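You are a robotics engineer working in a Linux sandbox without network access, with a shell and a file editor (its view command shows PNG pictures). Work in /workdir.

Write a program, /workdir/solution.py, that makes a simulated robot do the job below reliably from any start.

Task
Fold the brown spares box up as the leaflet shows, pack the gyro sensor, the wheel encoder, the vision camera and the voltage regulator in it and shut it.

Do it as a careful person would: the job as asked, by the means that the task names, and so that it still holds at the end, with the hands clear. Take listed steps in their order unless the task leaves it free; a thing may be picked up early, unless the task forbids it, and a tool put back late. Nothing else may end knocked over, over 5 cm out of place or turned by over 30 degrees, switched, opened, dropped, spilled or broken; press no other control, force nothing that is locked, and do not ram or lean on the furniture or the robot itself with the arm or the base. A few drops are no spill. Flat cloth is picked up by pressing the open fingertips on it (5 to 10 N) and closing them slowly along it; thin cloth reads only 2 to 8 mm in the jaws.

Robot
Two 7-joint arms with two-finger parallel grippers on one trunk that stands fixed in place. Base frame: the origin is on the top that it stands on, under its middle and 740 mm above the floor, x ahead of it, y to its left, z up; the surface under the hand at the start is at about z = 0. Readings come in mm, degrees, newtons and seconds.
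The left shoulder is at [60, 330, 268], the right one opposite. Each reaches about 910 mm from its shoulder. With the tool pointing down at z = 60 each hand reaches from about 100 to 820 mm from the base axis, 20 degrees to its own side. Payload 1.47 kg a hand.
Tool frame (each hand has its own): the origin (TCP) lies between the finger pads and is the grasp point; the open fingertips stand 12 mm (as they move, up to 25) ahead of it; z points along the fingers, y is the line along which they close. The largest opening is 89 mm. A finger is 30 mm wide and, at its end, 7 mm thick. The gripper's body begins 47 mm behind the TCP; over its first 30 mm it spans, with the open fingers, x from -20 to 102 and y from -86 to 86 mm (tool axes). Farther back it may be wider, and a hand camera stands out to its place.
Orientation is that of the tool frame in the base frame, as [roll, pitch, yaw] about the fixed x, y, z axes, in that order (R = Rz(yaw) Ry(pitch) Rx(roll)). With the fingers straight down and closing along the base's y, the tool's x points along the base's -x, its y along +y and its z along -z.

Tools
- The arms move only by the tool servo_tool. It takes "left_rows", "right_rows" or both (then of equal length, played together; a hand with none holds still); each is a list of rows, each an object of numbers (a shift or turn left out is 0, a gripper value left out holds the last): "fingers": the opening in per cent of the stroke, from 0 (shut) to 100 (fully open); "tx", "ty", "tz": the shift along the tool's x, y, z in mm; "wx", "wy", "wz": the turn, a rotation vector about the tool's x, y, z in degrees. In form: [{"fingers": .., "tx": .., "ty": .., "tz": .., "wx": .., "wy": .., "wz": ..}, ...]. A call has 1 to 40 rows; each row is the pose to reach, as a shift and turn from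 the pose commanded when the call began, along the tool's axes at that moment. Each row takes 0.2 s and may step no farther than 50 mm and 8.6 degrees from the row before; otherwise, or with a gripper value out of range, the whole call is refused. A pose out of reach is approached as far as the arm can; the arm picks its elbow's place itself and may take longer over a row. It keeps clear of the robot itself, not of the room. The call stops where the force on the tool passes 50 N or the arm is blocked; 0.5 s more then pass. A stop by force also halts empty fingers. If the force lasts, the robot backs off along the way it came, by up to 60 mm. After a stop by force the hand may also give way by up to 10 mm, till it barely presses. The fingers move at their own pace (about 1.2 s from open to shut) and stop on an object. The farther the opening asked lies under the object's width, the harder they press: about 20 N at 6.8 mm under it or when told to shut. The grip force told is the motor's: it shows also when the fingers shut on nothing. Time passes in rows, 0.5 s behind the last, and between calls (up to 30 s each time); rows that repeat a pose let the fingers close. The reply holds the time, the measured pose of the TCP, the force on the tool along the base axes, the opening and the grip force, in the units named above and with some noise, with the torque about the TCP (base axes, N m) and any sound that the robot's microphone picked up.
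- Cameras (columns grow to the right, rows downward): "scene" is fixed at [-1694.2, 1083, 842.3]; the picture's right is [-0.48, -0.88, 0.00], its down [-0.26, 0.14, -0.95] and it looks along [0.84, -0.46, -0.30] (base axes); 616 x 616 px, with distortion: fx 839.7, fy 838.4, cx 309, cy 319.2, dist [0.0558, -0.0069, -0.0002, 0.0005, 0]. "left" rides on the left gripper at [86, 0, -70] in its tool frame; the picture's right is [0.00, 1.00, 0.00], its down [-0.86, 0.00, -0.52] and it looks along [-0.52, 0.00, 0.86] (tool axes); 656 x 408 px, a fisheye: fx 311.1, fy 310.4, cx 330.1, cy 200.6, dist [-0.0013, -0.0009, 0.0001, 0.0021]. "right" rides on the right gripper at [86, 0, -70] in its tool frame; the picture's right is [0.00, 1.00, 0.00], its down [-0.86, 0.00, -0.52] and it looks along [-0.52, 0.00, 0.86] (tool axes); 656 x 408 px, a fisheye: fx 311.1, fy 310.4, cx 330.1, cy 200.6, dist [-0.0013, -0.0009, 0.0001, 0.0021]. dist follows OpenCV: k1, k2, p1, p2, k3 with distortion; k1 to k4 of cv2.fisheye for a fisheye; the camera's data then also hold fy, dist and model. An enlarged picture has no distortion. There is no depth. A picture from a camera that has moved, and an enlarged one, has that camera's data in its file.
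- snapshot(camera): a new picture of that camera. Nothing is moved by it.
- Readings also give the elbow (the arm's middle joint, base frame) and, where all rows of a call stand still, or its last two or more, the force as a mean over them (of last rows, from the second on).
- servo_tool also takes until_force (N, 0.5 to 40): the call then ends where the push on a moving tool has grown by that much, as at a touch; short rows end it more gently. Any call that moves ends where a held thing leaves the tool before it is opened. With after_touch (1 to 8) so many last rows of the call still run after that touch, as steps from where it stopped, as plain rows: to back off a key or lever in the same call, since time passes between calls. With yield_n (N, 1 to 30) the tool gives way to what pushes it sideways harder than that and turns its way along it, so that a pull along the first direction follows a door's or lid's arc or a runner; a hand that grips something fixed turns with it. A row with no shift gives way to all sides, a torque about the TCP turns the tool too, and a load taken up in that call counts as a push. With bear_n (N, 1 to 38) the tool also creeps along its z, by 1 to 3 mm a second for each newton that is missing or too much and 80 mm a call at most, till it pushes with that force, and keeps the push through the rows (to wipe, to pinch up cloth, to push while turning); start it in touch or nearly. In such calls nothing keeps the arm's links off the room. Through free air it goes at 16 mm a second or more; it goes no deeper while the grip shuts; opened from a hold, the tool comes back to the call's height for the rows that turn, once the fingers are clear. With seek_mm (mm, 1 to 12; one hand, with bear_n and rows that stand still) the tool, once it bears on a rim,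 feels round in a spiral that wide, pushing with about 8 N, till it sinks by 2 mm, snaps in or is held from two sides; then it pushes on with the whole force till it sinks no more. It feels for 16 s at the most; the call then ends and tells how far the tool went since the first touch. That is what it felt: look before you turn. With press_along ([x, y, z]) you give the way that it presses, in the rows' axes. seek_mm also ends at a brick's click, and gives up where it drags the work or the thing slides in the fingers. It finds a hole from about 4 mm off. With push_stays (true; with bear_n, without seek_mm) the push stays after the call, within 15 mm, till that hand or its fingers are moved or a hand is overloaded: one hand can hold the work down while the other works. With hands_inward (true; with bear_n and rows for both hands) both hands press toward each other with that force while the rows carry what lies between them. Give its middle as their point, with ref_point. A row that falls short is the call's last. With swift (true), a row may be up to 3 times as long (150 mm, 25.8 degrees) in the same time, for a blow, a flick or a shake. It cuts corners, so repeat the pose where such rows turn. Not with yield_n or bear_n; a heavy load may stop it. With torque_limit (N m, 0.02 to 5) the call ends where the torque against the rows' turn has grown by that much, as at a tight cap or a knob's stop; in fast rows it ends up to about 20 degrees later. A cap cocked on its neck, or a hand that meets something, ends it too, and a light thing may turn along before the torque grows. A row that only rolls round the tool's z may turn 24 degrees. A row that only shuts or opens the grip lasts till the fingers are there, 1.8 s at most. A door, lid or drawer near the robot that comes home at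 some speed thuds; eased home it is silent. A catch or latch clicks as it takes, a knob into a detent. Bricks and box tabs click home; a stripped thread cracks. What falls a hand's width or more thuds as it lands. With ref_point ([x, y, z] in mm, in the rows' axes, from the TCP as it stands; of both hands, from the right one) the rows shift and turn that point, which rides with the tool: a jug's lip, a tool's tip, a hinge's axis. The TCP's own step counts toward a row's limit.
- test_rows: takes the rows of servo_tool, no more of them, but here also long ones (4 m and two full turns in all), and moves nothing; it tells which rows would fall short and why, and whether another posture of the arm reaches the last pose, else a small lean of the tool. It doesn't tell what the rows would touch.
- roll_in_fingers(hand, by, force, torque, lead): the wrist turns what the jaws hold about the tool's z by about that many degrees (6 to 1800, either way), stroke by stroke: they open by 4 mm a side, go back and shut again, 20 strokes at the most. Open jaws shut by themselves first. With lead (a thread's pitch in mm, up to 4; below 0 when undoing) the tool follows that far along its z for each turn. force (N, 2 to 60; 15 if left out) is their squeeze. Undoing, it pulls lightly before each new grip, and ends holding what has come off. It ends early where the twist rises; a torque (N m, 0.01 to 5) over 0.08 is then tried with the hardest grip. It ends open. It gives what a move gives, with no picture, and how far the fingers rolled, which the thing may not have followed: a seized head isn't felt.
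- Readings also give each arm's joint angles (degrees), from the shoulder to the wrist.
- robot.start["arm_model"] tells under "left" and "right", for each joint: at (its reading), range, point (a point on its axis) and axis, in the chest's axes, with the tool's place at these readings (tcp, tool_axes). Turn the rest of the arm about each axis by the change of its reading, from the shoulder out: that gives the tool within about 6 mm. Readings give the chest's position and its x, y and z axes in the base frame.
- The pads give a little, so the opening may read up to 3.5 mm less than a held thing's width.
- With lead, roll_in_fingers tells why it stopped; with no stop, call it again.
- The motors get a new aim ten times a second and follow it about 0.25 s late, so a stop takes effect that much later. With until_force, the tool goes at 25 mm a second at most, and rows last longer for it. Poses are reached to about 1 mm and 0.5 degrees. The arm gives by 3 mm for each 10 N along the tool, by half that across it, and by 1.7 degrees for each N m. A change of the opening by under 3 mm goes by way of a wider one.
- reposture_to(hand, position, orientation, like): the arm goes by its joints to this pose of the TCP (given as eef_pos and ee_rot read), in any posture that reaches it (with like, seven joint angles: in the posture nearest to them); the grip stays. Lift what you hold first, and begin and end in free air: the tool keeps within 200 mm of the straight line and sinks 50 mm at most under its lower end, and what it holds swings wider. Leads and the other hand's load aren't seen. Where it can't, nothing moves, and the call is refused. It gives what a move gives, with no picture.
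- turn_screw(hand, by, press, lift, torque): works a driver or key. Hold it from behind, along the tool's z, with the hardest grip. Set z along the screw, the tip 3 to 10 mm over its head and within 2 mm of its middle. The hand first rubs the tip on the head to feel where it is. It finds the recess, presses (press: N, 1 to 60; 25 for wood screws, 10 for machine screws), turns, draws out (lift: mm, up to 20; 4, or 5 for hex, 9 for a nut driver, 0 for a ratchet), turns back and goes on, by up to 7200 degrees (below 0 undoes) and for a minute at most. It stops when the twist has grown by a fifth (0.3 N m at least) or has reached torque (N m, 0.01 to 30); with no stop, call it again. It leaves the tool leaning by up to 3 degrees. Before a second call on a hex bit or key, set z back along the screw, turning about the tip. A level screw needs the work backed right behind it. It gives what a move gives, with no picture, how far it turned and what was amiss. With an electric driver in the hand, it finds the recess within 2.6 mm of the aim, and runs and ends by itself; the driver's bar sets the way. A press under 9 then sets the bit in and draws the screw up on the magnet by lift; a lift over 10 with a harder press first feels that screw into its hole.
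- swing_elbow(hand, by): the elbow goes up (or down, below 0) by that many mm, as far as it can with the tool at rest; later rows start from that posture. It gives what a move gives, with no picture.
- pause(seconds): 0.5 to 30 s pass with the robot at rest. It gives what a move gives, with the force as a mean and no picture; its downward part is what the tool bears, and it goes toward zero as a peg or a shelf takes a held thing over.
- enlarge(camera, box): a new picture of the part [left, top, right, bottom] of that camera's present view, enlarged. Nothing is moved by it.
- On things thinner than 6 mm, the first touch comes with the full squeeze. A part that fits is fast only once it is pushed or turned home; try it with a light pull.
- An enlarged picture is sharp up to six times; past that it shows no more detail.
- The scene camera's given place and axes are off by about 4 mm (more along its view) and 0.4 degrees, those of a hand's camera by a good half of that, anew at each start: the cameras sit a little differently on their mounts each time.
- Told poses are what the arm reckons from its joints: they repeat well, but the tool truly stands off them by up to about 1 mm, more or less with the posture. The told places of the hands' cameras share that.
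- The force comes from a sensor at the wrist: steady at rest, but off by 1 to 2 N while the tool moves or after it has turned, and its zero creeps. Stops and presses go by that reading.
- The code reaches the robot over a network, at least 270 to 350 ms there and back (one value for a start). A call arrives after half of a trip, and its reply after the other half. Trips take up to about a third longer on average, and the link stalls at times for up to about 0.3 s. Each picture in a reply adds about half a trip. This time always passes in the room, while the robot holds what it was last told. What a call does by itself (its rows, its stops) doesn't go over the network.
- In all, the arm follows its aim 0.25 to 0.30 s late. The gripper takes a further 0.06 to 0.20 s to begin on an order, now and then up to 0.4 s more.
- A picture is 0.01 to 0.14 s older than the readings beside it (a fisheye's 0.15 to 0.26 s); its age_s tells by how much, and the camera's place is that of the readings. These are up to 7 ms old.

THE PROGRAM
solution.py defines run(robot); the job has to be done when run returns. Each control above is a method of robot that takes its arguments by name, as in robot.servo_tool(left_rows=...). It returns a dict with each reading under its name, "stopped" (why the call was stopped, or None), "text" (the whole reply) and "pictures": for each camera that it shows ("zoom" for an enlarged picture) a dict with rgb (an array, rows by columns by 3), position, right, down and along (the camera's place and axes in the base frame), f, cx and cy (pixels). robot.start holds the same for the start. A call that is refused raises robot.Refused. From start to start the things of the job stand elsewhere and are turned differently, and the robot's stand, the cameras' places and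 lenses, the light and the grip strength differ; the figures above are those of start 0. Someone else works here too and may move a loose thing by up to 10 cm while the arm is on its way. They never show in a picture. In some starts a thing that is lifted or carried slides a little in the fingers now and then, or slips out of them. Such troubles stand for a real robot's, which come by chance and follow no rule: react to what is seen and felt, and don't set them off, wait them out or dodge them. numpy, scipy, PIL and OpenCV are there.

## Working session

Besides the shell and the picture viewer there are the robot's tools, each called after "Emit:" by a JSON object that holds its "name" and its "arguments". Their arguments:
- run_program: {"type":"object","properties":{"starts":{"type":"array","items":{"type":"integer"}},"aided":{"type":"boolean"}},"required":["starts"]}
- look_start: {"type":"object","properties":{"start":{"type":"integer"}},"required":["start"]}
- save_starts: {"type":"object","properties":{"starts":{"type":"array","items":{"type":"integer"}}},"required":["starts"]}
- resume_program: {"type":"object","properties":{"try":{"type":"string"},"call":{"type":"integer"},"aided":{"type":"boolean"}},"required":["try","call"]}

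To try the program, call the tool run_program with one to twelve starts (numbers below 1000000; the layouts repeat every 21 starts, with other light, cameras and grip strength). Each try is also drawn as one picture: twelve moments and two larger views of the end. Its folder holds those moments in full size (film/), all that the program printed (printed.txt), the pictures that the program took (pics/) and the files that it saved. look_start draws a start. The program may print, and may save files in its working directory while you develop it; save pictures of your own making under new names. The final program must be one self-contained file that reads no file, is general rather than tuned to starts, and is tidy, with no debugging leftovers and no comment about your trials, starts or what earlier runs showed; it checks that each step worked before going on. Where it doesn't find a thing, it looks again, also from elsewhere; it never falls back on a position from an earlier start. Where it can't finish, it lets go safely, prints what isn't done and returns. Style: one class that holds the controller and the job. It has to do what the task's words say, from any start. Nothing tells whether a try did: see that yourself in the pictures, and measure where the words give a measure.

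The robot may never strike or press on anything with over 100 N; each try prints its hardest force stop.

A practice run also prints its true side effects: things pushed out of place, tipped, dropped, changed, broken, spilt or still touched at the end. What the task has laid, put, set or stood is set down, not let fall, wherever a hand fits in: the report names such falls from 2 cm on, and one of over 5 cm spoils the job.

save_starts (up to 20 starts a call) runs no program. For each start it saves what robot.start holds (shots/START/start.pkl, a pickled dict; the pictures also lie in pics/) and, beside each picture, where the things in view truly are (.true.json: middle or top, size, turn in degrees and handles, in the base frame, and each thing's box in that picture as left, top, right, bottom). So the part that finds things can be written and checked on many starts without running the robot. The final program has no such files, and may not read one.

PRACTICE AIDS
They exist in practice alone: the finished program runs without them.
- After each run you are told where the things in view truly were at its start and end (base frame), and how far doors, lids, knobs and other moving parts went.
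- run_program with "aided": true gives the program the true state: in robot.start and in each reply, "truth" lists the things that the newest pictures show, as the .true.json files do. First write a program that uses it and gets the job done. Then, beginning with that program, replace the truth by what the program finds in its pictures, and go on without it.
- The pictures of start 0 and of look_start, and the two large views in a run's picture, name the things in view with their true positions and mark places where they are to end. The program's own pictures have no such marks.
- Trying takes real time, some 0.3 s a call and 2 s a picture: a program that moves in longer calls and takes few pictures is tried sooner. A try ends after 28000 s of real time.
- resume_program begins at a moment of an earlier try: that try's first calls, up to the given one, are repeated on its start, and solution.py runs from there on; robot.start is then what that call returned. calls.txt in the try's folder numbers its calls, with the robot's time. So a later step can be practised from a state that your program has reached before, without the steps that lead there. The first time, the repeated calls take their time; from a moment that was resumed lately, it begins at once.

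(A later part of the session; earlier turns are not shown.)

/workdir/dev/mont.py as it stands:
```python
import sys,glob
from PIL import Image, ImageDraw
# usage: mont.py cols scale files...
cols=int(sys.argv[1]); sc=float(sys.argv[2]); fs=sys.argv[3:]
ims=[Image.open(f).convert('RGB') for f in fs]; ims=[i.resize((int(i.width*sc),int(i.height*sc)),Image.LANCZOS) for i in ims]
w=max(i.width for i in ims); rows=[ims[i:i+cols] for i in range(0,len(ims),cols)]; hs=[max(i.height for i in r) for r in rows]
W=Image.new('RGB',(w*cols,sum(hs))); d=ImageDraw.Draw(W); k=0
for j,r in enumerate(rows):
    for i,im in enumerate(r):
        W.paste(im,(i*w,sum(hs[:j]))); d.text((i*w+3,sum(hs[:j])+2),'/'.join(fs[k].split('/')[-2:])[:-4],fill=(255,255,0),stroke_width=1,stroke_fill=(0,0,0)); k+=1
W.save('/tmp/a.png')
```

```bash
cd /workdir; ls; ls runs dev; cat dev/base.py
```

```text
dev
pics
runs
shots
solution.py
start0
dev:
base.py
cam.py
kin.py
mk.sh
mont.py

runs:
003_start1
004_start8
005_start8
006_start8
007_start8
008_start8
009_start8
010_start4
011_start4
012_start4
013_start4
014_start4
015_start4
016_start4
017_start4
import numpy as np, json, pickle
from scipy.spatial.transform import Rotation as Rot, Slerp
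from PIL import Image
np.set_printoptions(precision=1,suppress=True,linewidth=200)
def unit(v):
    v=np.asarray(v,float); return v/np.linalg.norm(v)
def frame(z,x):
    z=unit(z); x=np.asarray(x,float); x=unit(x-z*(x@z)); return np.column_stack([x,np.cross(z,x),z])
def rot(axis,deg): return Rot.from_rotvec(unit(axis)*np.radians(deg)).as_matrix()
class Dev:
    def __init__(s,robot):
        s.r=robot; s.last=robot.start; s.cmd={h:s.pose(h) for h in('left','right')}; s.n=0
    def pose(s,h):
        return np.array(s.last[h+'_eef_pos'],float),Rot.from_euler('xyz',s.last[h+'_ee_rot'],degrees=True).as_matrix()
    def show(s,tag=''):
        r=s.last
        x=[l for l in r['text'].split('\n') if not l.startswith(('left_','right_','chest','time','stopped','left joints','right joints'))]
        if (r['stopped'] and 'as was asked' not in r['stopped']) or x: print(tag,'t=%.1f'%r['time'],(r['stopped'] or '')[:110],x)
    def hand(s,h):
        r=s.last
        p,R=s.pose(h)
        if not hasattr(s,'c'): s.setbox([0,0],0)
        print(' %.0f'%r['time'],h[0],'tip',s.Rb.T@(p+25*R[:,2]-s.c),'F',s.Rb.T@r[h+'_wrist_force'],'w',r[h+'_gripper_width'],'q',','.join('%d'%v for v in r[h+'_joint angles']))
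    def path(s,left=None,right=None,mm=30,deg=8,quiet=False,**kw):
        "each: list of (p,R,fingers) waypoints; None keeps"
        W={h:w for h,w in(('left',left),('right',right)) if w}
        n=max(len(w) for w in W.values()); seq={h:[] for h in W}; cur={h:s.cmd[h] for h in W}
        for i in range(n):
            k=1; tg={}
            for h,w in W.items():
                p,R,f=w[i] if i<len(w) else (None,None,None)
                p=cur[h][0] if p is None else np.asarray(p,float); R=cur[h][1] if R is None else R
                rv=Rot.from_matrix(cur[h][1].T@R).as_rotvec(); tg[h]=(p,R,f,rv)
                k=max(k,int(np.ceil(np.linalg.norm(p-cur[h][0])/mm)),int(np.ceil(np.degrees(np.linalg.norm(rv))/deg)))
            for h in W:
                p,R,f,rv=tg[h]
                for j in range(1,k+1):
                    seq[h].append((cur[h][0]+(p-cur[h][0])*j/k,cur[h][1]@Rot.from_rotvec(rv*j/k).as_matrix(),f))
                cur[h]=(p,R)
        N=len(next(iter(seq.values())))
        for a in range(0,N,40):
            args={}
            for h in W:
                p0,R0=s.cmd[h]; rows=[]
                for p,R,f in seq[h][a:a+40]:
                    t=R0.T@(p-p0); w=Rot.from_matrix(R0.T@R).as_rotvec(degrees=True)
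                    row=dict(zip(('tx','ty','tz','wx','wy','wz'),map(float,[*t,*w])))
                    if f is not None: row['fingers']=float(np.clip(f/89*100,0,100))
                    rows.append(row)
                args[h+'_rows']=rows
            s.last=s.r.servo_tool(**args,**kw)
            for h in W:
                s.cmd[h]=seq[h][a:a+40][-1][:2]
                e=np.linalg.norm(s.pose(h)[0]-s.cmd[h][0])
                if s.last['stopped'] or e>14:
                    (s.last['stopped'] or print('   !!',h,'off by %.1f'%e)); s.cmd[h]=s.pose(h)
            if s.last['stopped'] and 'held thing' in s.last['stopped']:
                k=a+int(s.last['stopped'].split()[3])-1
                return s.path(**{h:seq[h][k:] for h in W},mm=max(mm,20),deg=deg,quiet=quiet,**kw)
            if s.last['stopped'] or e>14: break
        if not quiet:
            s.show('path')
            for h in W: s.hand(h)
        return s.last
    def repost(s,h,p,R,like=None):
        kw={} if like is None else {'like':[float(v) for v in like]}
        s.last=s.r.reposture_to(hand=h,position=[float(v) for v in p],orientation=Rot.from_matrix(R).as_euler('xyz',degrees=True).tolist(),**kw)
        s.cmd[h]=s.pose(h); s.show('repost'); s.hand(h)
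    def save(s,p,name):
        Image.fromarray(p['rgb']).save(name+'.png'); pickle.dump(p,open(name+'.pkl','wb'))
    def snap(s,cam,name):
        r=s.r.snapshot(camera=cam); s.save(r['pictures'][cam],name); s.truth(r); return r
    def zoom(s,cam,box,name):
        r=s.r.enlarge(camera=cam,box=[int(v) for v in box]); s.save(r['pictures']['zoom'],name); return r
    def zoom_at(s,P,rad,name):
        c=s.scene; d=np.asarray(P,float)-c['position']; z=d@c['along']
        u=c['cx']+c['f']*(d@c['right'])/z; v=c['cy']+c['f']*(d@c['down'])/z; w=min(c['f']*rad/z,300)
        u=np.clip(u,w,615-w); v=np.clip(v,w,615-w)
        r=s.zoom('scene',[u-w,v-w,u+w,v+w],name); s.truth(r); return r
    def truth(s,r):
        for t in r.get('truth') or []:
            n=t['name']
            if n.startswith('brown') and 'inside' not in n:
                print('      T',n[17:] or 'box',t['centre'],t.get('now',''),t.get('yaw',''),t.get('tilt',''))
    def setbox(s,c,yaw):
        s.c=np.array([c[0],c[1],0.]); s.Rb=rot([0,0,1],yaw)
        if s.Rb[0,0]<0: s.Rb[:,0]*=-1
    def B(s,u,v,z): return s.c+s.Rb@np.array([u,v,z],float)
    def tip(s,p,z,x,f=None,ahead=25):
        R=frame(s.Rb@np.array(z,float),s.Rb@np.array(x,float)); return (s.B(*p)-R[:,2]*ahead,R,f)
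    def look(s,name,at=(0,0,30),rad=200):
        if not hasattr(s,'scene'): s.scene=s.r.snapshot(camera='scene')['pictures']['scene']
        t=s.truth; s.truth=lambda r:None
        r=s.zoom_at(s.B(*at),rad,name); s.truth=t; s.brief(r,name); return r
    def brief(s,r,name=''):
        o=[]
        for t in r.get('truth') or []:
            n=t['name']
            if n=='brown spares box': o.insert(0,'box %s y%s t%s'%(t['centre'],t['yaw'],t['tilt']))
            elif 'now' in t and abs(t['now'])>0.5: o.append('%s=%.0f'%(''.join(w[0] for w in n[17:].split()).upper(),t['now']))
        print('  T',name,' '.join(o))
    def track(s,name,at=(0,0,30),rad=200):
        r=s.look(name,at,rad)
        for t in r['truth']:
            if t['name']=='brown spares box': c,y=t['centre'],t['yaw']
        s.setbox(c,y)
    def rel(s,h,dp,f=None):
        p,R=s.cmd[h]; return (p+s.Rb@np.array(dp,float),R,f)
    def go(s,h,w):
        q,ok=home(h,w[0],w[1]); s.repost(h,w[0],w[1],q)
    def hold(s,h,p,z,x,n=28):
        p=np.array(p,float)
        s.path(**{h:[s.tip(p+[0,0,70],z,x,0),s.tip(p+[0,0,3],z,x,0)]},quiet=True)
        s.path(**{h:H},bear_n=n,push_stays=True); s.cmd[h]=s.pose(h)
    def pad(s,p,z,x,f,out):
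        w=s.tip(p,z,x,f,ahead(f)); y=w[1][:,1]; y=y*np.sign(y@(s.Rb@out)); return (w[0]-y*f/2,w[1],f)
    def flap(s,h,hinge,out,L,x,top=146,dbg=False,reps=4):
        hinge=np.array(hinge,float); out=np.array(out,float); up=np.array([0,0,1.])
        P=lambda w,**k: s.path(**{h:w},**k)
        zt=lambda t: -out*np.sin(np.radians(t))-up*np.cos(np.radians(t))
        W=lambda r,z,t,f=30: s.pad(hinge+out*r+up*z,zt(t),x,f,out)
        P([W(L+7,70,7),W(L+7,5,7)],quiet=True)
        P([s.rel(h,[0,0,-10])],mm=1,until_force=3,quiet=True)
        P([s.rel(h,-out*16)],mm=1,until_force=4)
        p0,R=s.cmd[h]
        def arc(a,pre):
            t=np.radians(a); return (p0+s.Rb@(out*(L*(np.cos(t)-1)-pre)+up*(L*np.sin(t)-1)),R,None)
        P([arc(0,3),arc(0,6),arc(0,6)]+[arc(a,6) for a in (4,10,16,22,28,28)],mm=8)
        if dbg: s.look('s1')
        P([W(L+5,22,15),W(L+5,2,15),W(L+5,2,15)],mm=8,quiet=True)
        if dbg: s.look('s2')
        ws=[W(L-3,2,15),W(L-8,2,15),W(L-8,2,15)]
        for a in range(14,81,6):
            t=np.radians(a); ws.append(W(L*np.cos(t)-8+4*a/80,L*np.sin(t)-4-5*a/80,15,30 if a<60 else 14))
        P(ws,mm=8)
        if dbg: s.look('s3')
        r=L-8
        def over(a,f=16):
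            t=np.radians(a); return W(r*np.cos(t)+1.5*np.sin(t),1.5+r*np.sin(t)-1.5*np.cos(t),15,f)
        for k in range(reps):
            P([over(a) for a in np.linspace(88,top,7)]+H,mm=12,quiet=k<reps-1)
            if k==reps-1: s.look('top')
            P([over(a) for a in np.linspace(top,80,7)],mm=12,quiet=True)
        P([over(75,24),W(10,70,15,24)],mm=12,quiet=True)
    def ear(s,h,su,sv,z,x,top=160,a0=-25,reps=1):
        R=frame(z,x); zt=27
        C=np.array([(i*a,j*b,-c) for a,b,c in((15,6,0),(15,6,19),(8,11,8),(8,11,19)) for i in(1,-1) for j in(1,-1)])@R.T
        def W(a,zz=zt):
            t=np.radians(a); e=np.array([-su*np.sin(t),sv*np.cos(t),0]); n=np.array([su*np.cos(t),sv*np.sin(t),0])
            return s.tip(np.array([su*91.5,sv*78.4,zz])+(32 if sv>0 else 36)*e+n*(1.5+(-C@n).max()),z,x,0)
        P=lambda w,**k: s.path(**{h:w},**k)
        P([W(a0,70),W(a0,70),W(a0,70),W(a0)],quiet=True)
        for k in range(reps):
            P([W(a) for a in np.linspace(a0 if k==0 else 80,top,12)]+H,mm=12)
            s.look('ear')
            P([W(a) for a in np.linspace(top,70,6)],mm=12,quiet=True)
        P([W(70,70)],quiet=True)
    def shift(s,h,c,yaw,x):
        P=lambda w,**k: s.path(**{h:w},**k)
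        W=lambda z,f: s.tip((92.5,10,z),DOWN,x,f)
        P([W(70,24),W(70,24),W(20,24),W(20,0)]+H,quiet=True)
        s.setbox(c,yaw); P([W(20,0)],mm=10,deg=3); P([W(20,24)]+H+[W(80,24)],quiet=True)
def ahead(w): return -29.26+np.sqrt(55**2-(w/2-9)**2)
H=[(None,None,None)]*3
DOWN=[0,0,-1]
M={'left': {'at': [-96.84, -15.98, 78.4, 112.68, 16.63, 71.29, 155.72], 'range': [[-175.0, 175.0], [-116.0, 118.0], [-175.0, 175.0], [-3.0, 181.0], [-175.0, 175.0], [-95.0, 178.0], [-175.0, 175.0]], 'point': [[60.0, 330.0, 0.0], [60.0, 330.0, 0.0], [69.6, 249.9, 281.7], [119.5, 266.1, 284.6], [445.9, 389.4, 245.5], [445.9, 389.4, 245.5], [515.3, 420.7, 148.6]], 'axis': [[0.0, 0.0, -1.0], [-0.9929, -0.1192, 0.0], [-0.0328, 0.2734, -0.9613], [-0.3118, 0.911, 0.2697], [-0.8635, -0.3902, 0.3197], [-0.4123, 0.9111, -0.0015], [-0.0018, 0.0009, 1.0]], 'slides': [False, False, False, False, False, False, False], 'tcp': [515.6, 420.5, -1.2], 'tool_axes': [[-1.0, -0.0012, -0.0018], [-0.0012, 1.0, -0.0009], [0.0018, -0.0009, -1.0]]}, 'right': {'at': [26.74, 8.71, 13.86, 87.2, -2.09, 84.34, -139.33], 'range': [[-175.0, 175.0], [-116.0, 118.0], [-175.0, 175.0], [-3.0, 181.0], [-175.0, 175.0], [-95.0, 178.0], [-175.0, 175.0]], 'point': [[60.0, -330.0, 0.0], [60.0, -330.0, 0.0], [99.6, -310.0, 289.7], [139.0, -276.1, 281.9], [405.2, -51.2, 325.2], [405.2, -51.2, 325.2], [462.8, -1.7, 228.2]], 'axis': [[0.0, 0.0, 1.0], [-0.45, 0.893, 0.0], [0.1353, 0.0682, 0.9885], [-0.6483, 0.7605, 0.0363], [0.7549, 0.6483, -0.0987], [-0.6515, 0.7586, 0.0], [0.0, -0.0001, -1.0]], 'slides': [False, False, False, False, False, False, False], 'tcp': [462.8, -1.7, 78.4], 'tool_axes': [[-1.0, 0.0002, 0.0], [0.0002, 1.0, -0.0001], [0.0, -0.0001, -1.0]]}}
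for h in M: M[h]={k:np.array(v,float) for k,v in M[h].items()}
def rod(a,t):
    K=np.array([[0,-a[2],a[1]],[a[2],0,-a[0]],[-a[1],a[0],0]]); return np.eye(3)+np.sin(t)*K+(1-np.cos(t))*K@K
def fk(h,q):
    m=M[h]; R=np.eye(3); t=np.array([0,0,268.]); P=[];A=[]
    for i in range(7):
        a=m['axis'][i]; p=m['point'][i]; P.append(R@p+t); A.append(R@a)
        Ri=rod(a,np.radians(q[i]-m['at'][i])); t=t+R@(p-Ri@p); R=R@Ri
    return R@m['tcp']+t,R@m['tool_axes'].T,np.array(P),np.array(A)
def ik(h,p,R,q,n=60):
    q=np.array(q,float); rg=M[h]['range']
    for _ in range(n):
        t,Rt,P,A=fk(h,q); e=np.r_[(p-t)/300,Rot.from_matrix(R@Rt.T).as_rotvec()]
        if np.abs(e).max()<1e-3: break
        J=np.vstack([np.cross(A,t-P).T/300,A.T]); dq=np.degrees(J.T@np.linalg.solve(J@J.T+1e-3*np.eye(6),e))
        q=np.clip(q+dq*min(1,15/np.abs(dq).max()),rg[:,0],rg[:,1])
    return q,np.abs(e).max()<3e-3
def home(h,p,R):
    y=330 if h=='left' else -330; s=-1 if h=='left' else 1
    w=p-247*R[:,2]; az=np.degrees(np.arctan2(w[1]-y,w[0]-60)); xa=np.degrees(np.arctan2(R[1,0],R[0,0]))
    return ik(h,p,R,[s*az,0,0,140,0,40,np.clip(s*((az-xa+180)%360-180),-170,170)])
```

```bash
cd /workdir; cat dev/kin.py; cat dev/cam.py; cat dev/mk.sh; ls runs/017_start4 runs/017_start4/*; cat runs/017_start4/printed.txt | head -80
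```

```text
import numpy as np, pickle
from scipy.spatial.transform import Rotation as Rot
from base import frame,unit,rot
M=pickle.load(open('/workdir/shots/0/start.pkl','rb'))['arm_model']
for h in M: M[h]={k:np.array(v,float) for k,v in M[h].items()}
def rod(a,t):
    K=np.array([[0,-a[2],a[1]],[a[2],0,-a[0]],[-a[1],a[0],0]]); return np.eye(3)+np.sin(t)*K+(1-np.cos(t))*K@K
def fk(h,q):
    m=M[h]; R=np.eye(3); t=np.array([0,0,268.]); P=[];A=[]
    for i in range(7):
        a=m['axis'][i]; p=m['point'][i]; P.append(R@p+t); A.append(R@a)
        Ri=rod(a,np.radians(q[i]-m['at'][i])); t=t+R@(p-Ri@p); R=R@Ri
    return R@m['tcp']+t,R@m['tool_axes'].T,np.array(P),np.array(A)
def ik(h,p,R,q,n=60):
    q=np.array(q,float); rg=M[h]['range']
    for _ in range(n):
        t,Rt,P,A=fk(h,q); e=np.r_[(p-t)/300,Rot.from_matrix(R@Rt.T).as_rotvec()]
        if np.abs(e).max()<1e-3: break
        J=np.vstack([np.cross(A,t-P).T/300,A.T]); dq=np.degrees(J.T@np.linalg.solve(J@J.T+1e-3*np.eye(6),e))
        q=np.clip(q+dq*min(1,15/np.abs(dq).max()),rg[:,0],rg[:,1])
    return q,np.abs(e).max()<3e-3
def follow(h,q,p,R):
    p0,R0,_,_=fk(h,q); rv=Rot.from_matrix(R0.T@R).as_rotvec(); n=int(max(np.linalg.norm(p-p0)/20,np.linalg.norm(rv)/.1))+1; Q=[]
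    for i in range(1,n+1):
        q,ok=ik(h,p0+(p-p0)*i/n,R0@Rot.from_rotvec(rv*i/n).as_matrix(),q); Q.append(q)
    return Q,ok
def line(a,b,r,n): return [np.r_[a+(b-a)*t,r] for t in np.linspace(0,1,n)]
def hand_s(w=0):
    k=36+w*.4
    S=[(0,0,-20,18),(0,k,-55,16),(0,-k,-55,16),(90,0,-78,20),(60,0,-105,12),(-52,0,-100,20),(-52,0,-115,20)]
    for z in(-80,-105,-130): S+=[(0,20,z,36),(0,-20,z,36)]
    return np.array(S,float)
def spheres(h,q,w=0):
    t,R,P,A=fk(h,q); H=hand_s(w); H[:,:3]=H[:,:3]@R.T+t
    z=R[:,2]; a5=A[4]*np.sign(A[4]@(P[4]-P[3]))
    wr=line(t-160*z,t-250*z,40,4)+line(t-247*z,P[5],40,3)+line(P[5],P[5]-a5*200,45,5)
    up=line(P[5]-a5*200,P[5]-a5*300,45,3)+line(P[3],P[2],52,2)+line(P[2],P[1],50,6)
    return H,np.array(wr),np.array(up)
MAST=np.array(line(np.array([0,0,0]),np.array([0,0,40]),50,2)+line(np.array([-100,12,97]),np.array([66,12,97]),18,9)+line(np.array([-100,-12,97]),np.array([66,-12,97]),18,9)+line(np.array([0,0,110]),np.array([-170,0,750]),18,25))
def col(h): y=330 if h=='left' else -330; return np.array(line(np.array([60,y,20]),np.array([60,y,160]),48,5)+line(np.array([60,y,220]),np.array([60,y,268]),62,2))
def gap(A,B): return (np.linalg.norm(A[:,None,:3]-B[None,:,:3],axis=2)-A[:,None,3]-B[None,:,3]).min()
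def clear(h,q,w=0,lx=330):
    H,W,U=spheres(h,q,w); al=np.vstack([H,W,U]); n=np.array([-np.cos(.44),0,np.sin(.44)])
    low=al[(al[:,2]<265+al[:,3])&(al[:,1]<170)]
    o='left' if h=='right' else 'right'
    return dict(mast=gap(al,MAST),own=gap(np.vstack([H,W]),col(h)),oth=gap(al,col(o)),leaf=((low[:,:3]-[lx,0,0])@n-low[:,3]).min() if len(low) else 999)
def fmt(c): return ' '.join('%s=%d'%kv for kv in c.items())
def home(h,p,R):
    y=330 if h=='left' else -330; s=-1 if h=='left' else 1
    w=p-247*R[:,2]; az=np.degrees(np.arctan2(w[1]-y,w[0]-60)); xa=np.degrees(np.arctan2(R[1,0],R[0,0]))
    return ik(h,p,R,[s*az,0,0,140,0,40,np.clip(s*((az-xa+180)%360-180),-170,170)])
def tip(p,z,x,a=25):
    R=frame(z,x); return np.array(p,float)-a*R[:,2],R
def both(ql,qr,wl=0,wr=0):
    A=spheres('left',ql,wl);B=spheres('right',qr,wr)
    G=np.array([[gap(a,b) for b in B] for a in A]); i=np.unravel_index(G.argmin(),G.shape)
    return '%d(%s%s)'%(G.min(),'HWU'[i[0]],'HWU'[i[1]])
import numpy as np, cv2, pickle, json
from PIL import Image
def load(f):
    if f.endswith('.pkl'): return pickle.load(open(f,'rb'))
    p=json.load(open(f[:-4]+'.json'))
    p={k:(np.array(v) if isinstance(v,list) else v) for k,v in p.items()}; p['rgb']=np.array(Image.open(f).convert('RGB')); return p
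def project(p,P):
    d=np.asarray(P,float)-p['position']; x,y,z=d@p['right'],d@p['down'],d@p['along']
    m=p.get('model'); k=p.get('dist')
    if m=='fisheye':
        r=np.hypot(x,y)+1e-9; t=np.arctan2(r,z); t2=t*t; s=t*(1+t2*(k[0]+t2*(k[1]+t2*(k[2]+t2*k[3]))))/r; a,b=x*s,y*s
    else:
        a,b=x/z,y/z
        if m=='radial':
            r2=a*a+b*b; s=1+r2*(k[0]+r2*(k[1]+r2*k[4])); a,b=a*s+2*k[2]*a*b+k[3]*(r2+2*a*a),b*s+k[2]*(r2+2*b*b)+2*k[3]*a*b
    return np.stack([p['cx']+p['f']*a,p['cy']+p.get('fy',p['f'])*b],-1)
def ortho(p,c,yaw,ur,vr,z,s=2):
    u,v=np.meshgrid(np.arange(ur[0],ur[1],1/s),np.arange(vr[1],vr[0],-1/s)); a=np.radians(yaw)
    P=np.stack([c[0]+u*np.cos(a)-v*np.sin(a),c[1]+u*np.sin(a)+v*np.cos(a),0*u+z],-1)
    q=project(p,P).astype(np.float32); return cv2.remap(p['rgb'],q[...,0],q[...,1],cv2.INTER_CUBIC)
def grid(im,ur,vr,s,step=20):
    im=im.copy(); o=im.copy()
    for u in range(int(np.ceil(ur[0]/step))*step,ur[1],step):
        x=int((u-ur[0])*s); cv2.line(o,(x,0),(x,im.shape[0]),(0,0,255),1)
    for v in range(int(np.ceil(vr[0]/step))*step,vr[1],step):
        y=int((vr[1]-v)*s); cv2.line(o,(0,y),(im.shape[1],y),(0,0,255),1)
    im=cv2.addWeighted(im,.75,o,.25,0)
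    for u in range(int(np.ceil(ur[0]/step))*step,ur[1],step): cv2.putText(im,str(u),(int((u-ur[0])*s)+1,12),0,.4,(255,255,0))
    for v in range(int(np.ceil(vr[0]/step))*step,vr[1],step): cv2.putText(im,str(v),(1,int((vr[1]-v)*s)-2),0,.4,(255,255,0))
    return im
#!/bin/bash
# usage: mk.sh < body   (builds an experiment as solution.py)
cat /workdir/dev/base.py - > /workdir/solution.py
runs/017_start4/a.pkl
runs/017_start4/a.png
runs/017_start4/b.pkl
runs/017_start4/b.png
runs/017_start4/c.pkl
runs/017_start4/c.png
runs/017_start4/calls.txt
runs/017_start4/d.pkl
runs/017_start4/d.png
runs/017_start4/ear.pkl
runs/017_start4/ear.png
runs/017_start4/film.png
runs/017_start4/printed.txt
runs/017_start4/solution.py
runs/017_start4/top.pkl
runs/017_start4/top.png

runs/017_start4:
a.pkl
a.png
b.pkl
b.png
c.pkl
c.png
calls.txt
d.pkl
d.png
ear.pkl
ear.png
film
film.png
pics
printed.txt
solution.py
top.pkl
top.png

runs/017_start4/film:
00_66s.png
01_72s.png
02_87s.png
03_102s.png
04_109s.png
05_123s.png
06_131s.png
07_146s.png
08_156s.png
09_166s.png
10_187s.png
11_189s.png

runs/017_start4/pics:
073_zoom.json
073_zoom.png
078_scene.json
078_scene.png
079_zoom.json
079_zoom.png
082_zoom.json
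082_zoom.png
086_zoom.json
086_zoom.png
090_zoom.json
090_zoom.png
096_zoom.json
096_zoom.png
116_zoom.json
116_zoom.png
120_zoom.json
120_zoom.png
path t=113.4 stopped in row 16 (left hand): the force on the tool passed its limit at 50 N (the readings are from after the ['stops so far: 1, the hardest at 50 N']
 113 r tip [ 61.8 -68.2  34.2] F [0.9 0.4 1.2] w 0.0 q 30,-5,23,153,21,40,-53
  T ear box [131.0, -145.0, 2.0] y179.0 t0 LFE=2 LS=114 RBE=1 LBE=-10
  T a box [129.0, -146.0, 2.0] y179.0 t0 LFE=4 LS=86 RBE=1 LBE=-10
path t=127.4  ['stops so far: 1, the hardest at 50 N']
 127 r tip [67.4 49.8 26.8] F [ 0.8 -0.   0. ] w 0.0 q 25,-17,11,166,17,43,-67
  T ear box [128.0, -146.0, 2.0] y179.0 t0 LS=105 LBE=-7 IW=1 LFE=1 RBE=1
  T b box [121.0, -151.0, 2.0] y174.0 t0 LBE=-7 LS=86 IW=1 LFE=2 RBE=1
path t=140.5  ['stops so far: 1, the hardest at 50 N']
 140 r tip [92.4  9.9 19. ] F [-0.1 -0.1  0.1] w 0.0 q 20,-7,22,160,7,26,-53
  T c box [120.0, -150.0, 2.0] y174.0 t0 LS=86 LFE=2 IW=1 RBE=1 LBE=-7
path t=147.8  ["right hand out of reach, approached as far as the arm can: row 3 (row 3: the arm would meet the robot's body; short by 0.0 mm and 0.0 degrees)", 'stops so far: 1, the hardest at 50 N']
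 148 r tip [48.6 39.6  2. ] F [-2.2 12.2 33.9] w 0.0 q 34,-28,14,180,26,37,-60
path t=156.5 stopped in row 15 (left hand): the force on the tool changed by as much as was asked; the commanded pose now l ['stops so far: 1, the hardest at 50 N']
 156 l tip [-122.7    9.8    2.3] F [-1.6 -0.2 -0.2] w 30.0 q 75,23,24,124,-27,36,24
path t=159.2  ['stops so far: 1, the hardest at 50 N']
 159 l tip [-110.2   10.3   23.2] F [-0.  -0.2 -0.3] w 30.0 q 73,20,25,125,-25,38,21
path t=165.6  ['stops so far: 1, the hardest at 50 N']
 166 l tip [-89.    5.4  39.3] F [-0.1 -0.1  0. ] w 14.0 q 73,19,27,124,-34,44,29
path t=183.7  ['stops so far: 1, the hardest at 50 N']
 184 l tip [-52.6   5.1  26.8] F [ 0.2  0.1 -0.3] w 16.0 q 69,20,25,125,-37,41,27
  T top box [122.0, -148.0, 2.0] y174.0 t0 LS=86 LBE=-7 RBE=1 LFE=2
  T d box [122.0, -148.0, 2.0] y174.0 t0 LS=86 LBE=-7 RBE=1 LFE=2
```

View /workdir/runs/017_start4/film.png

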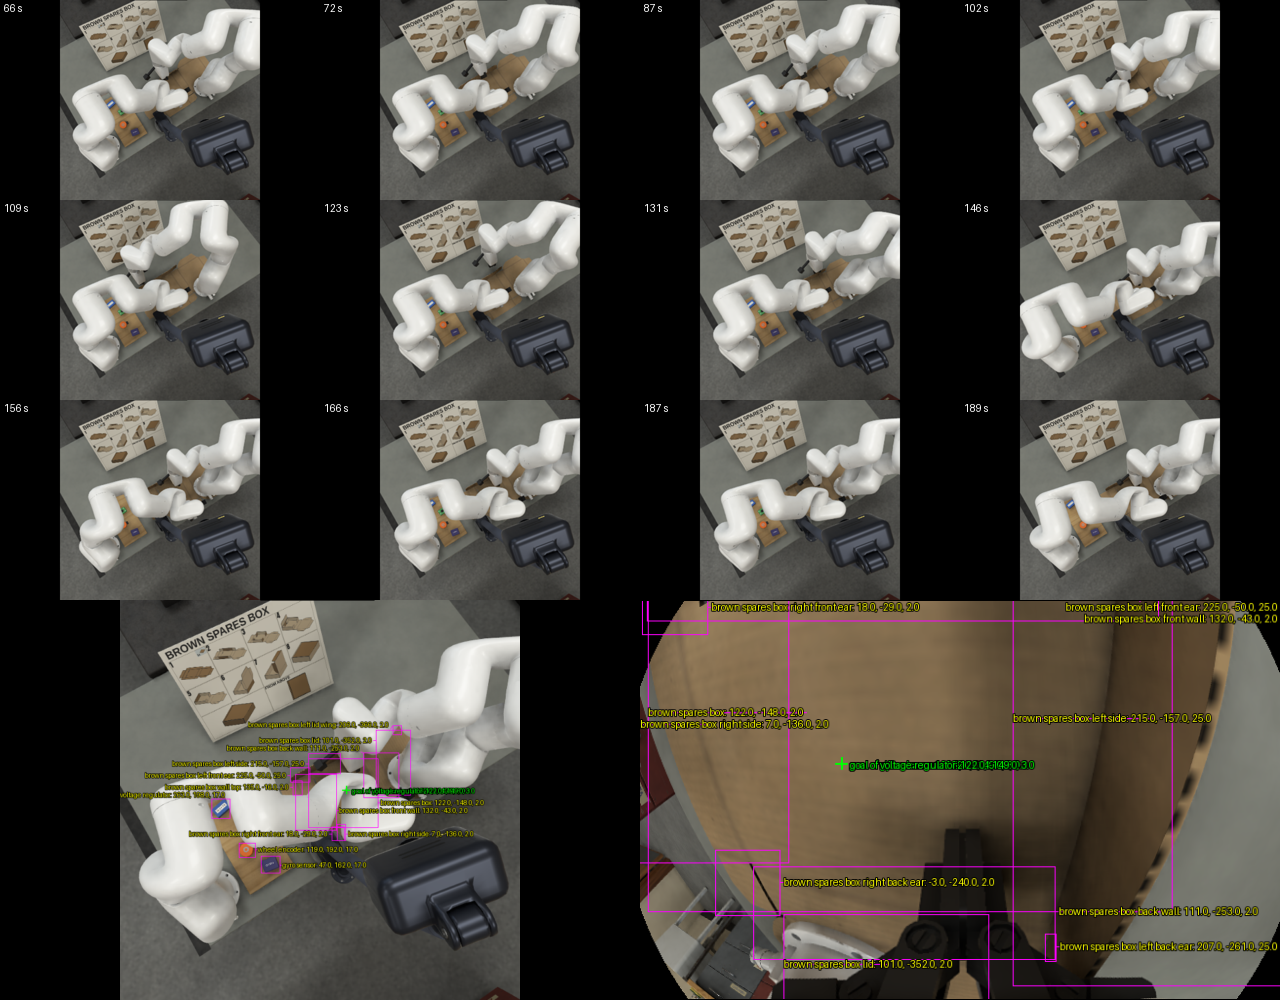

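View /workdir/start0/pics/000_scene.png

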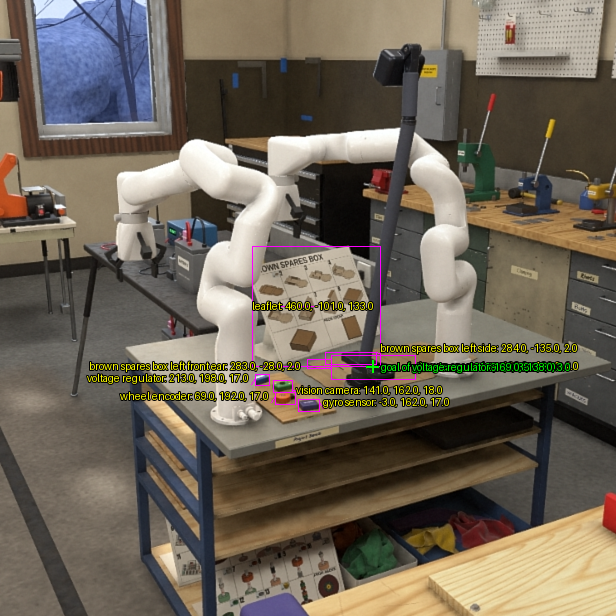

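```bash
cd /workdir; cat shots/0/pics/*right.true.json | head -150; ls shots/0/pics; cat runs/017_start4/calls.txt | sed -n 45,75p | cut -c1-200
```

```text
{"time_s": 0.0, "things": [{"name": "brown spares box", "centre": [169.0, -136.0, 2.0], "size": [183.0, 163.0, 3.0], "yaw": -180.0, "tilt": 0, "foot_top_z": [0.0, 3.0], "box": [122, -152, 302, -18]}, {"name": "gyro sensor", "centre": [-3.0, 162.0, 17.0], "size": [44.0, 36.0, 16.0], "yaw": -100.0, "tilt": 0, "foot_top_z": [9.0, 25.0]}, {"name": "brown spares box inside", "top": [169.0, -138.0, 3.0], "size": [156.0, 126.0], "yaw": -180.0}, {"name": "wheel encoder", "centre": [69.0, 192.0, 17.0], "size": [51.0, 40.0, 16.0], "yaw": -93.0, "tilt": 0, "foot_top_z": [9.0, 25.0]}, {"name": "vision camera", "centre": [141.0, 162.0, 18.0], "size": [46.0, 34.0, 17.0], "yaw": -86.0, "tilt": 0, "foot_top_z": [9.0, 26.0], "box": [432, -136, 489, -99]}, {"name": "voltage regulator", "centre": [213.0, 198.0, 17.0], "size": [50.0, 32.0, 16.0], "yaw": -79.0, "tilt": 0, "foot_top_z": [9.0, 25.0], "box": [458, -89, 515, -45]}, {"name": "leaflet", "centre": [460.0, -101.0, 133.0], "size": [420.0, 193.0, 265.0], "yaw": -76.0, "tilt": 0, "foot_top_z": [0.0, 265.0], "box": [57, 3, 510, 292]}, {"name": "brown spares box left front ear", "centre": [283.0, -28.0, 2.0], "handles": [[273.0, -5.0, 2.0]], "moves": "turns", "axis": [1.0, 0.01, 0.0], "pivot": [284.0, -57.0, 2.0], "now": -0.0, "shut_open": [90.0, 0.0], "box": [285, -52, 336, -20]}, {"name": "brown spares box left side", "centre": [284.0, -135.0, 2.0], "moves": "turns", "axis": [0.01, -1.0, 0.0], "pivot": [260.0, -135.0, 2.0], "now": 0.0, "shut_open": [90.0, 0.0], "box": [165, -53, 292, 0]}]}000_left.json
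000_left.png
000_left.true.json
000_right.json
000_right.png
000_right.true.json
000_scene.json
000_scene.png
000_scene.true.json
45 83.4 s servo_tool
46 83.7 s enlarge
47 87.0 s servo_tool
48 87.3 s enlarge
49 90.7 s servo_tool
50 101.5 s pause
51 101.9 s enlarge
52 105.2 s servo_tool
53 105.5 s enlarge
54 106.9 s servo_tool
55 109.5 s servo_tool
56 113.4 s servo_tool
57 113.8 s snapshot
58 114.2 s enlarge
59 117.6 s servo_tool
60 118.8 s servo_tool
61 119.3 s enlarge
62 122.9 s servo_tool
63 127.4 s servo_tool
64 127.7 s enlarge
65 130.9 s servo_tool
66 132.2 s servo_tool
67 132.5 s enlarge
68 134.6 s servo_tool
69 138.6 s servo_tool
70 140.5 s servo_tool
71 143.3 s servo_tool
72 143.6 s enlarge
73 146.4 s servo_tool
74 147.8 s servo_tool
75 150.2 s servo_tool
```

```bash
cd /workdir; ls runs/003_start1 runs/004_start8 pics | head -60; python3 dev/mont.py 4 0.5 runs/017_start4/ear.png runs/017_start4/a.png runs/017_start4/b.png runs/017_start4/film/04_109s.png
```

```text
pics:

runs/003_start1:
calls.txt
film
film.png
pics
printed.txt
solution.py
z0.png
z1.png
z2.png
z3.png

runs/004_start8:
a.pkl
a.png
b.pkl
b.png
c.pkl
c.png
calls.txt
d.pkl
d.png
e.pkl
e.png
f.pkl
f.png
film
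film.png
g.pkl
g.png
h.pkl
h.png
pics
printed.txt
solution.py
```

View /workdir/start0/pics/000_right.png

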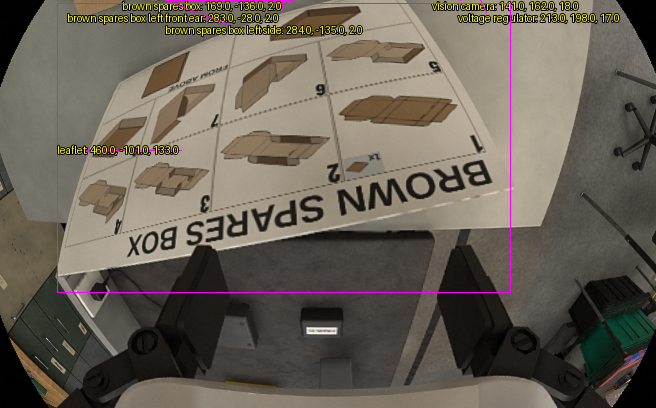

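```bash
cd /workdir; python3 dev/mont.py 2 1 runs/003_start1/z0.png runs/003_start1/z1.png runs/003_start1/z2.png runs/003_start1/z3.png
```

```text
(no output)
```

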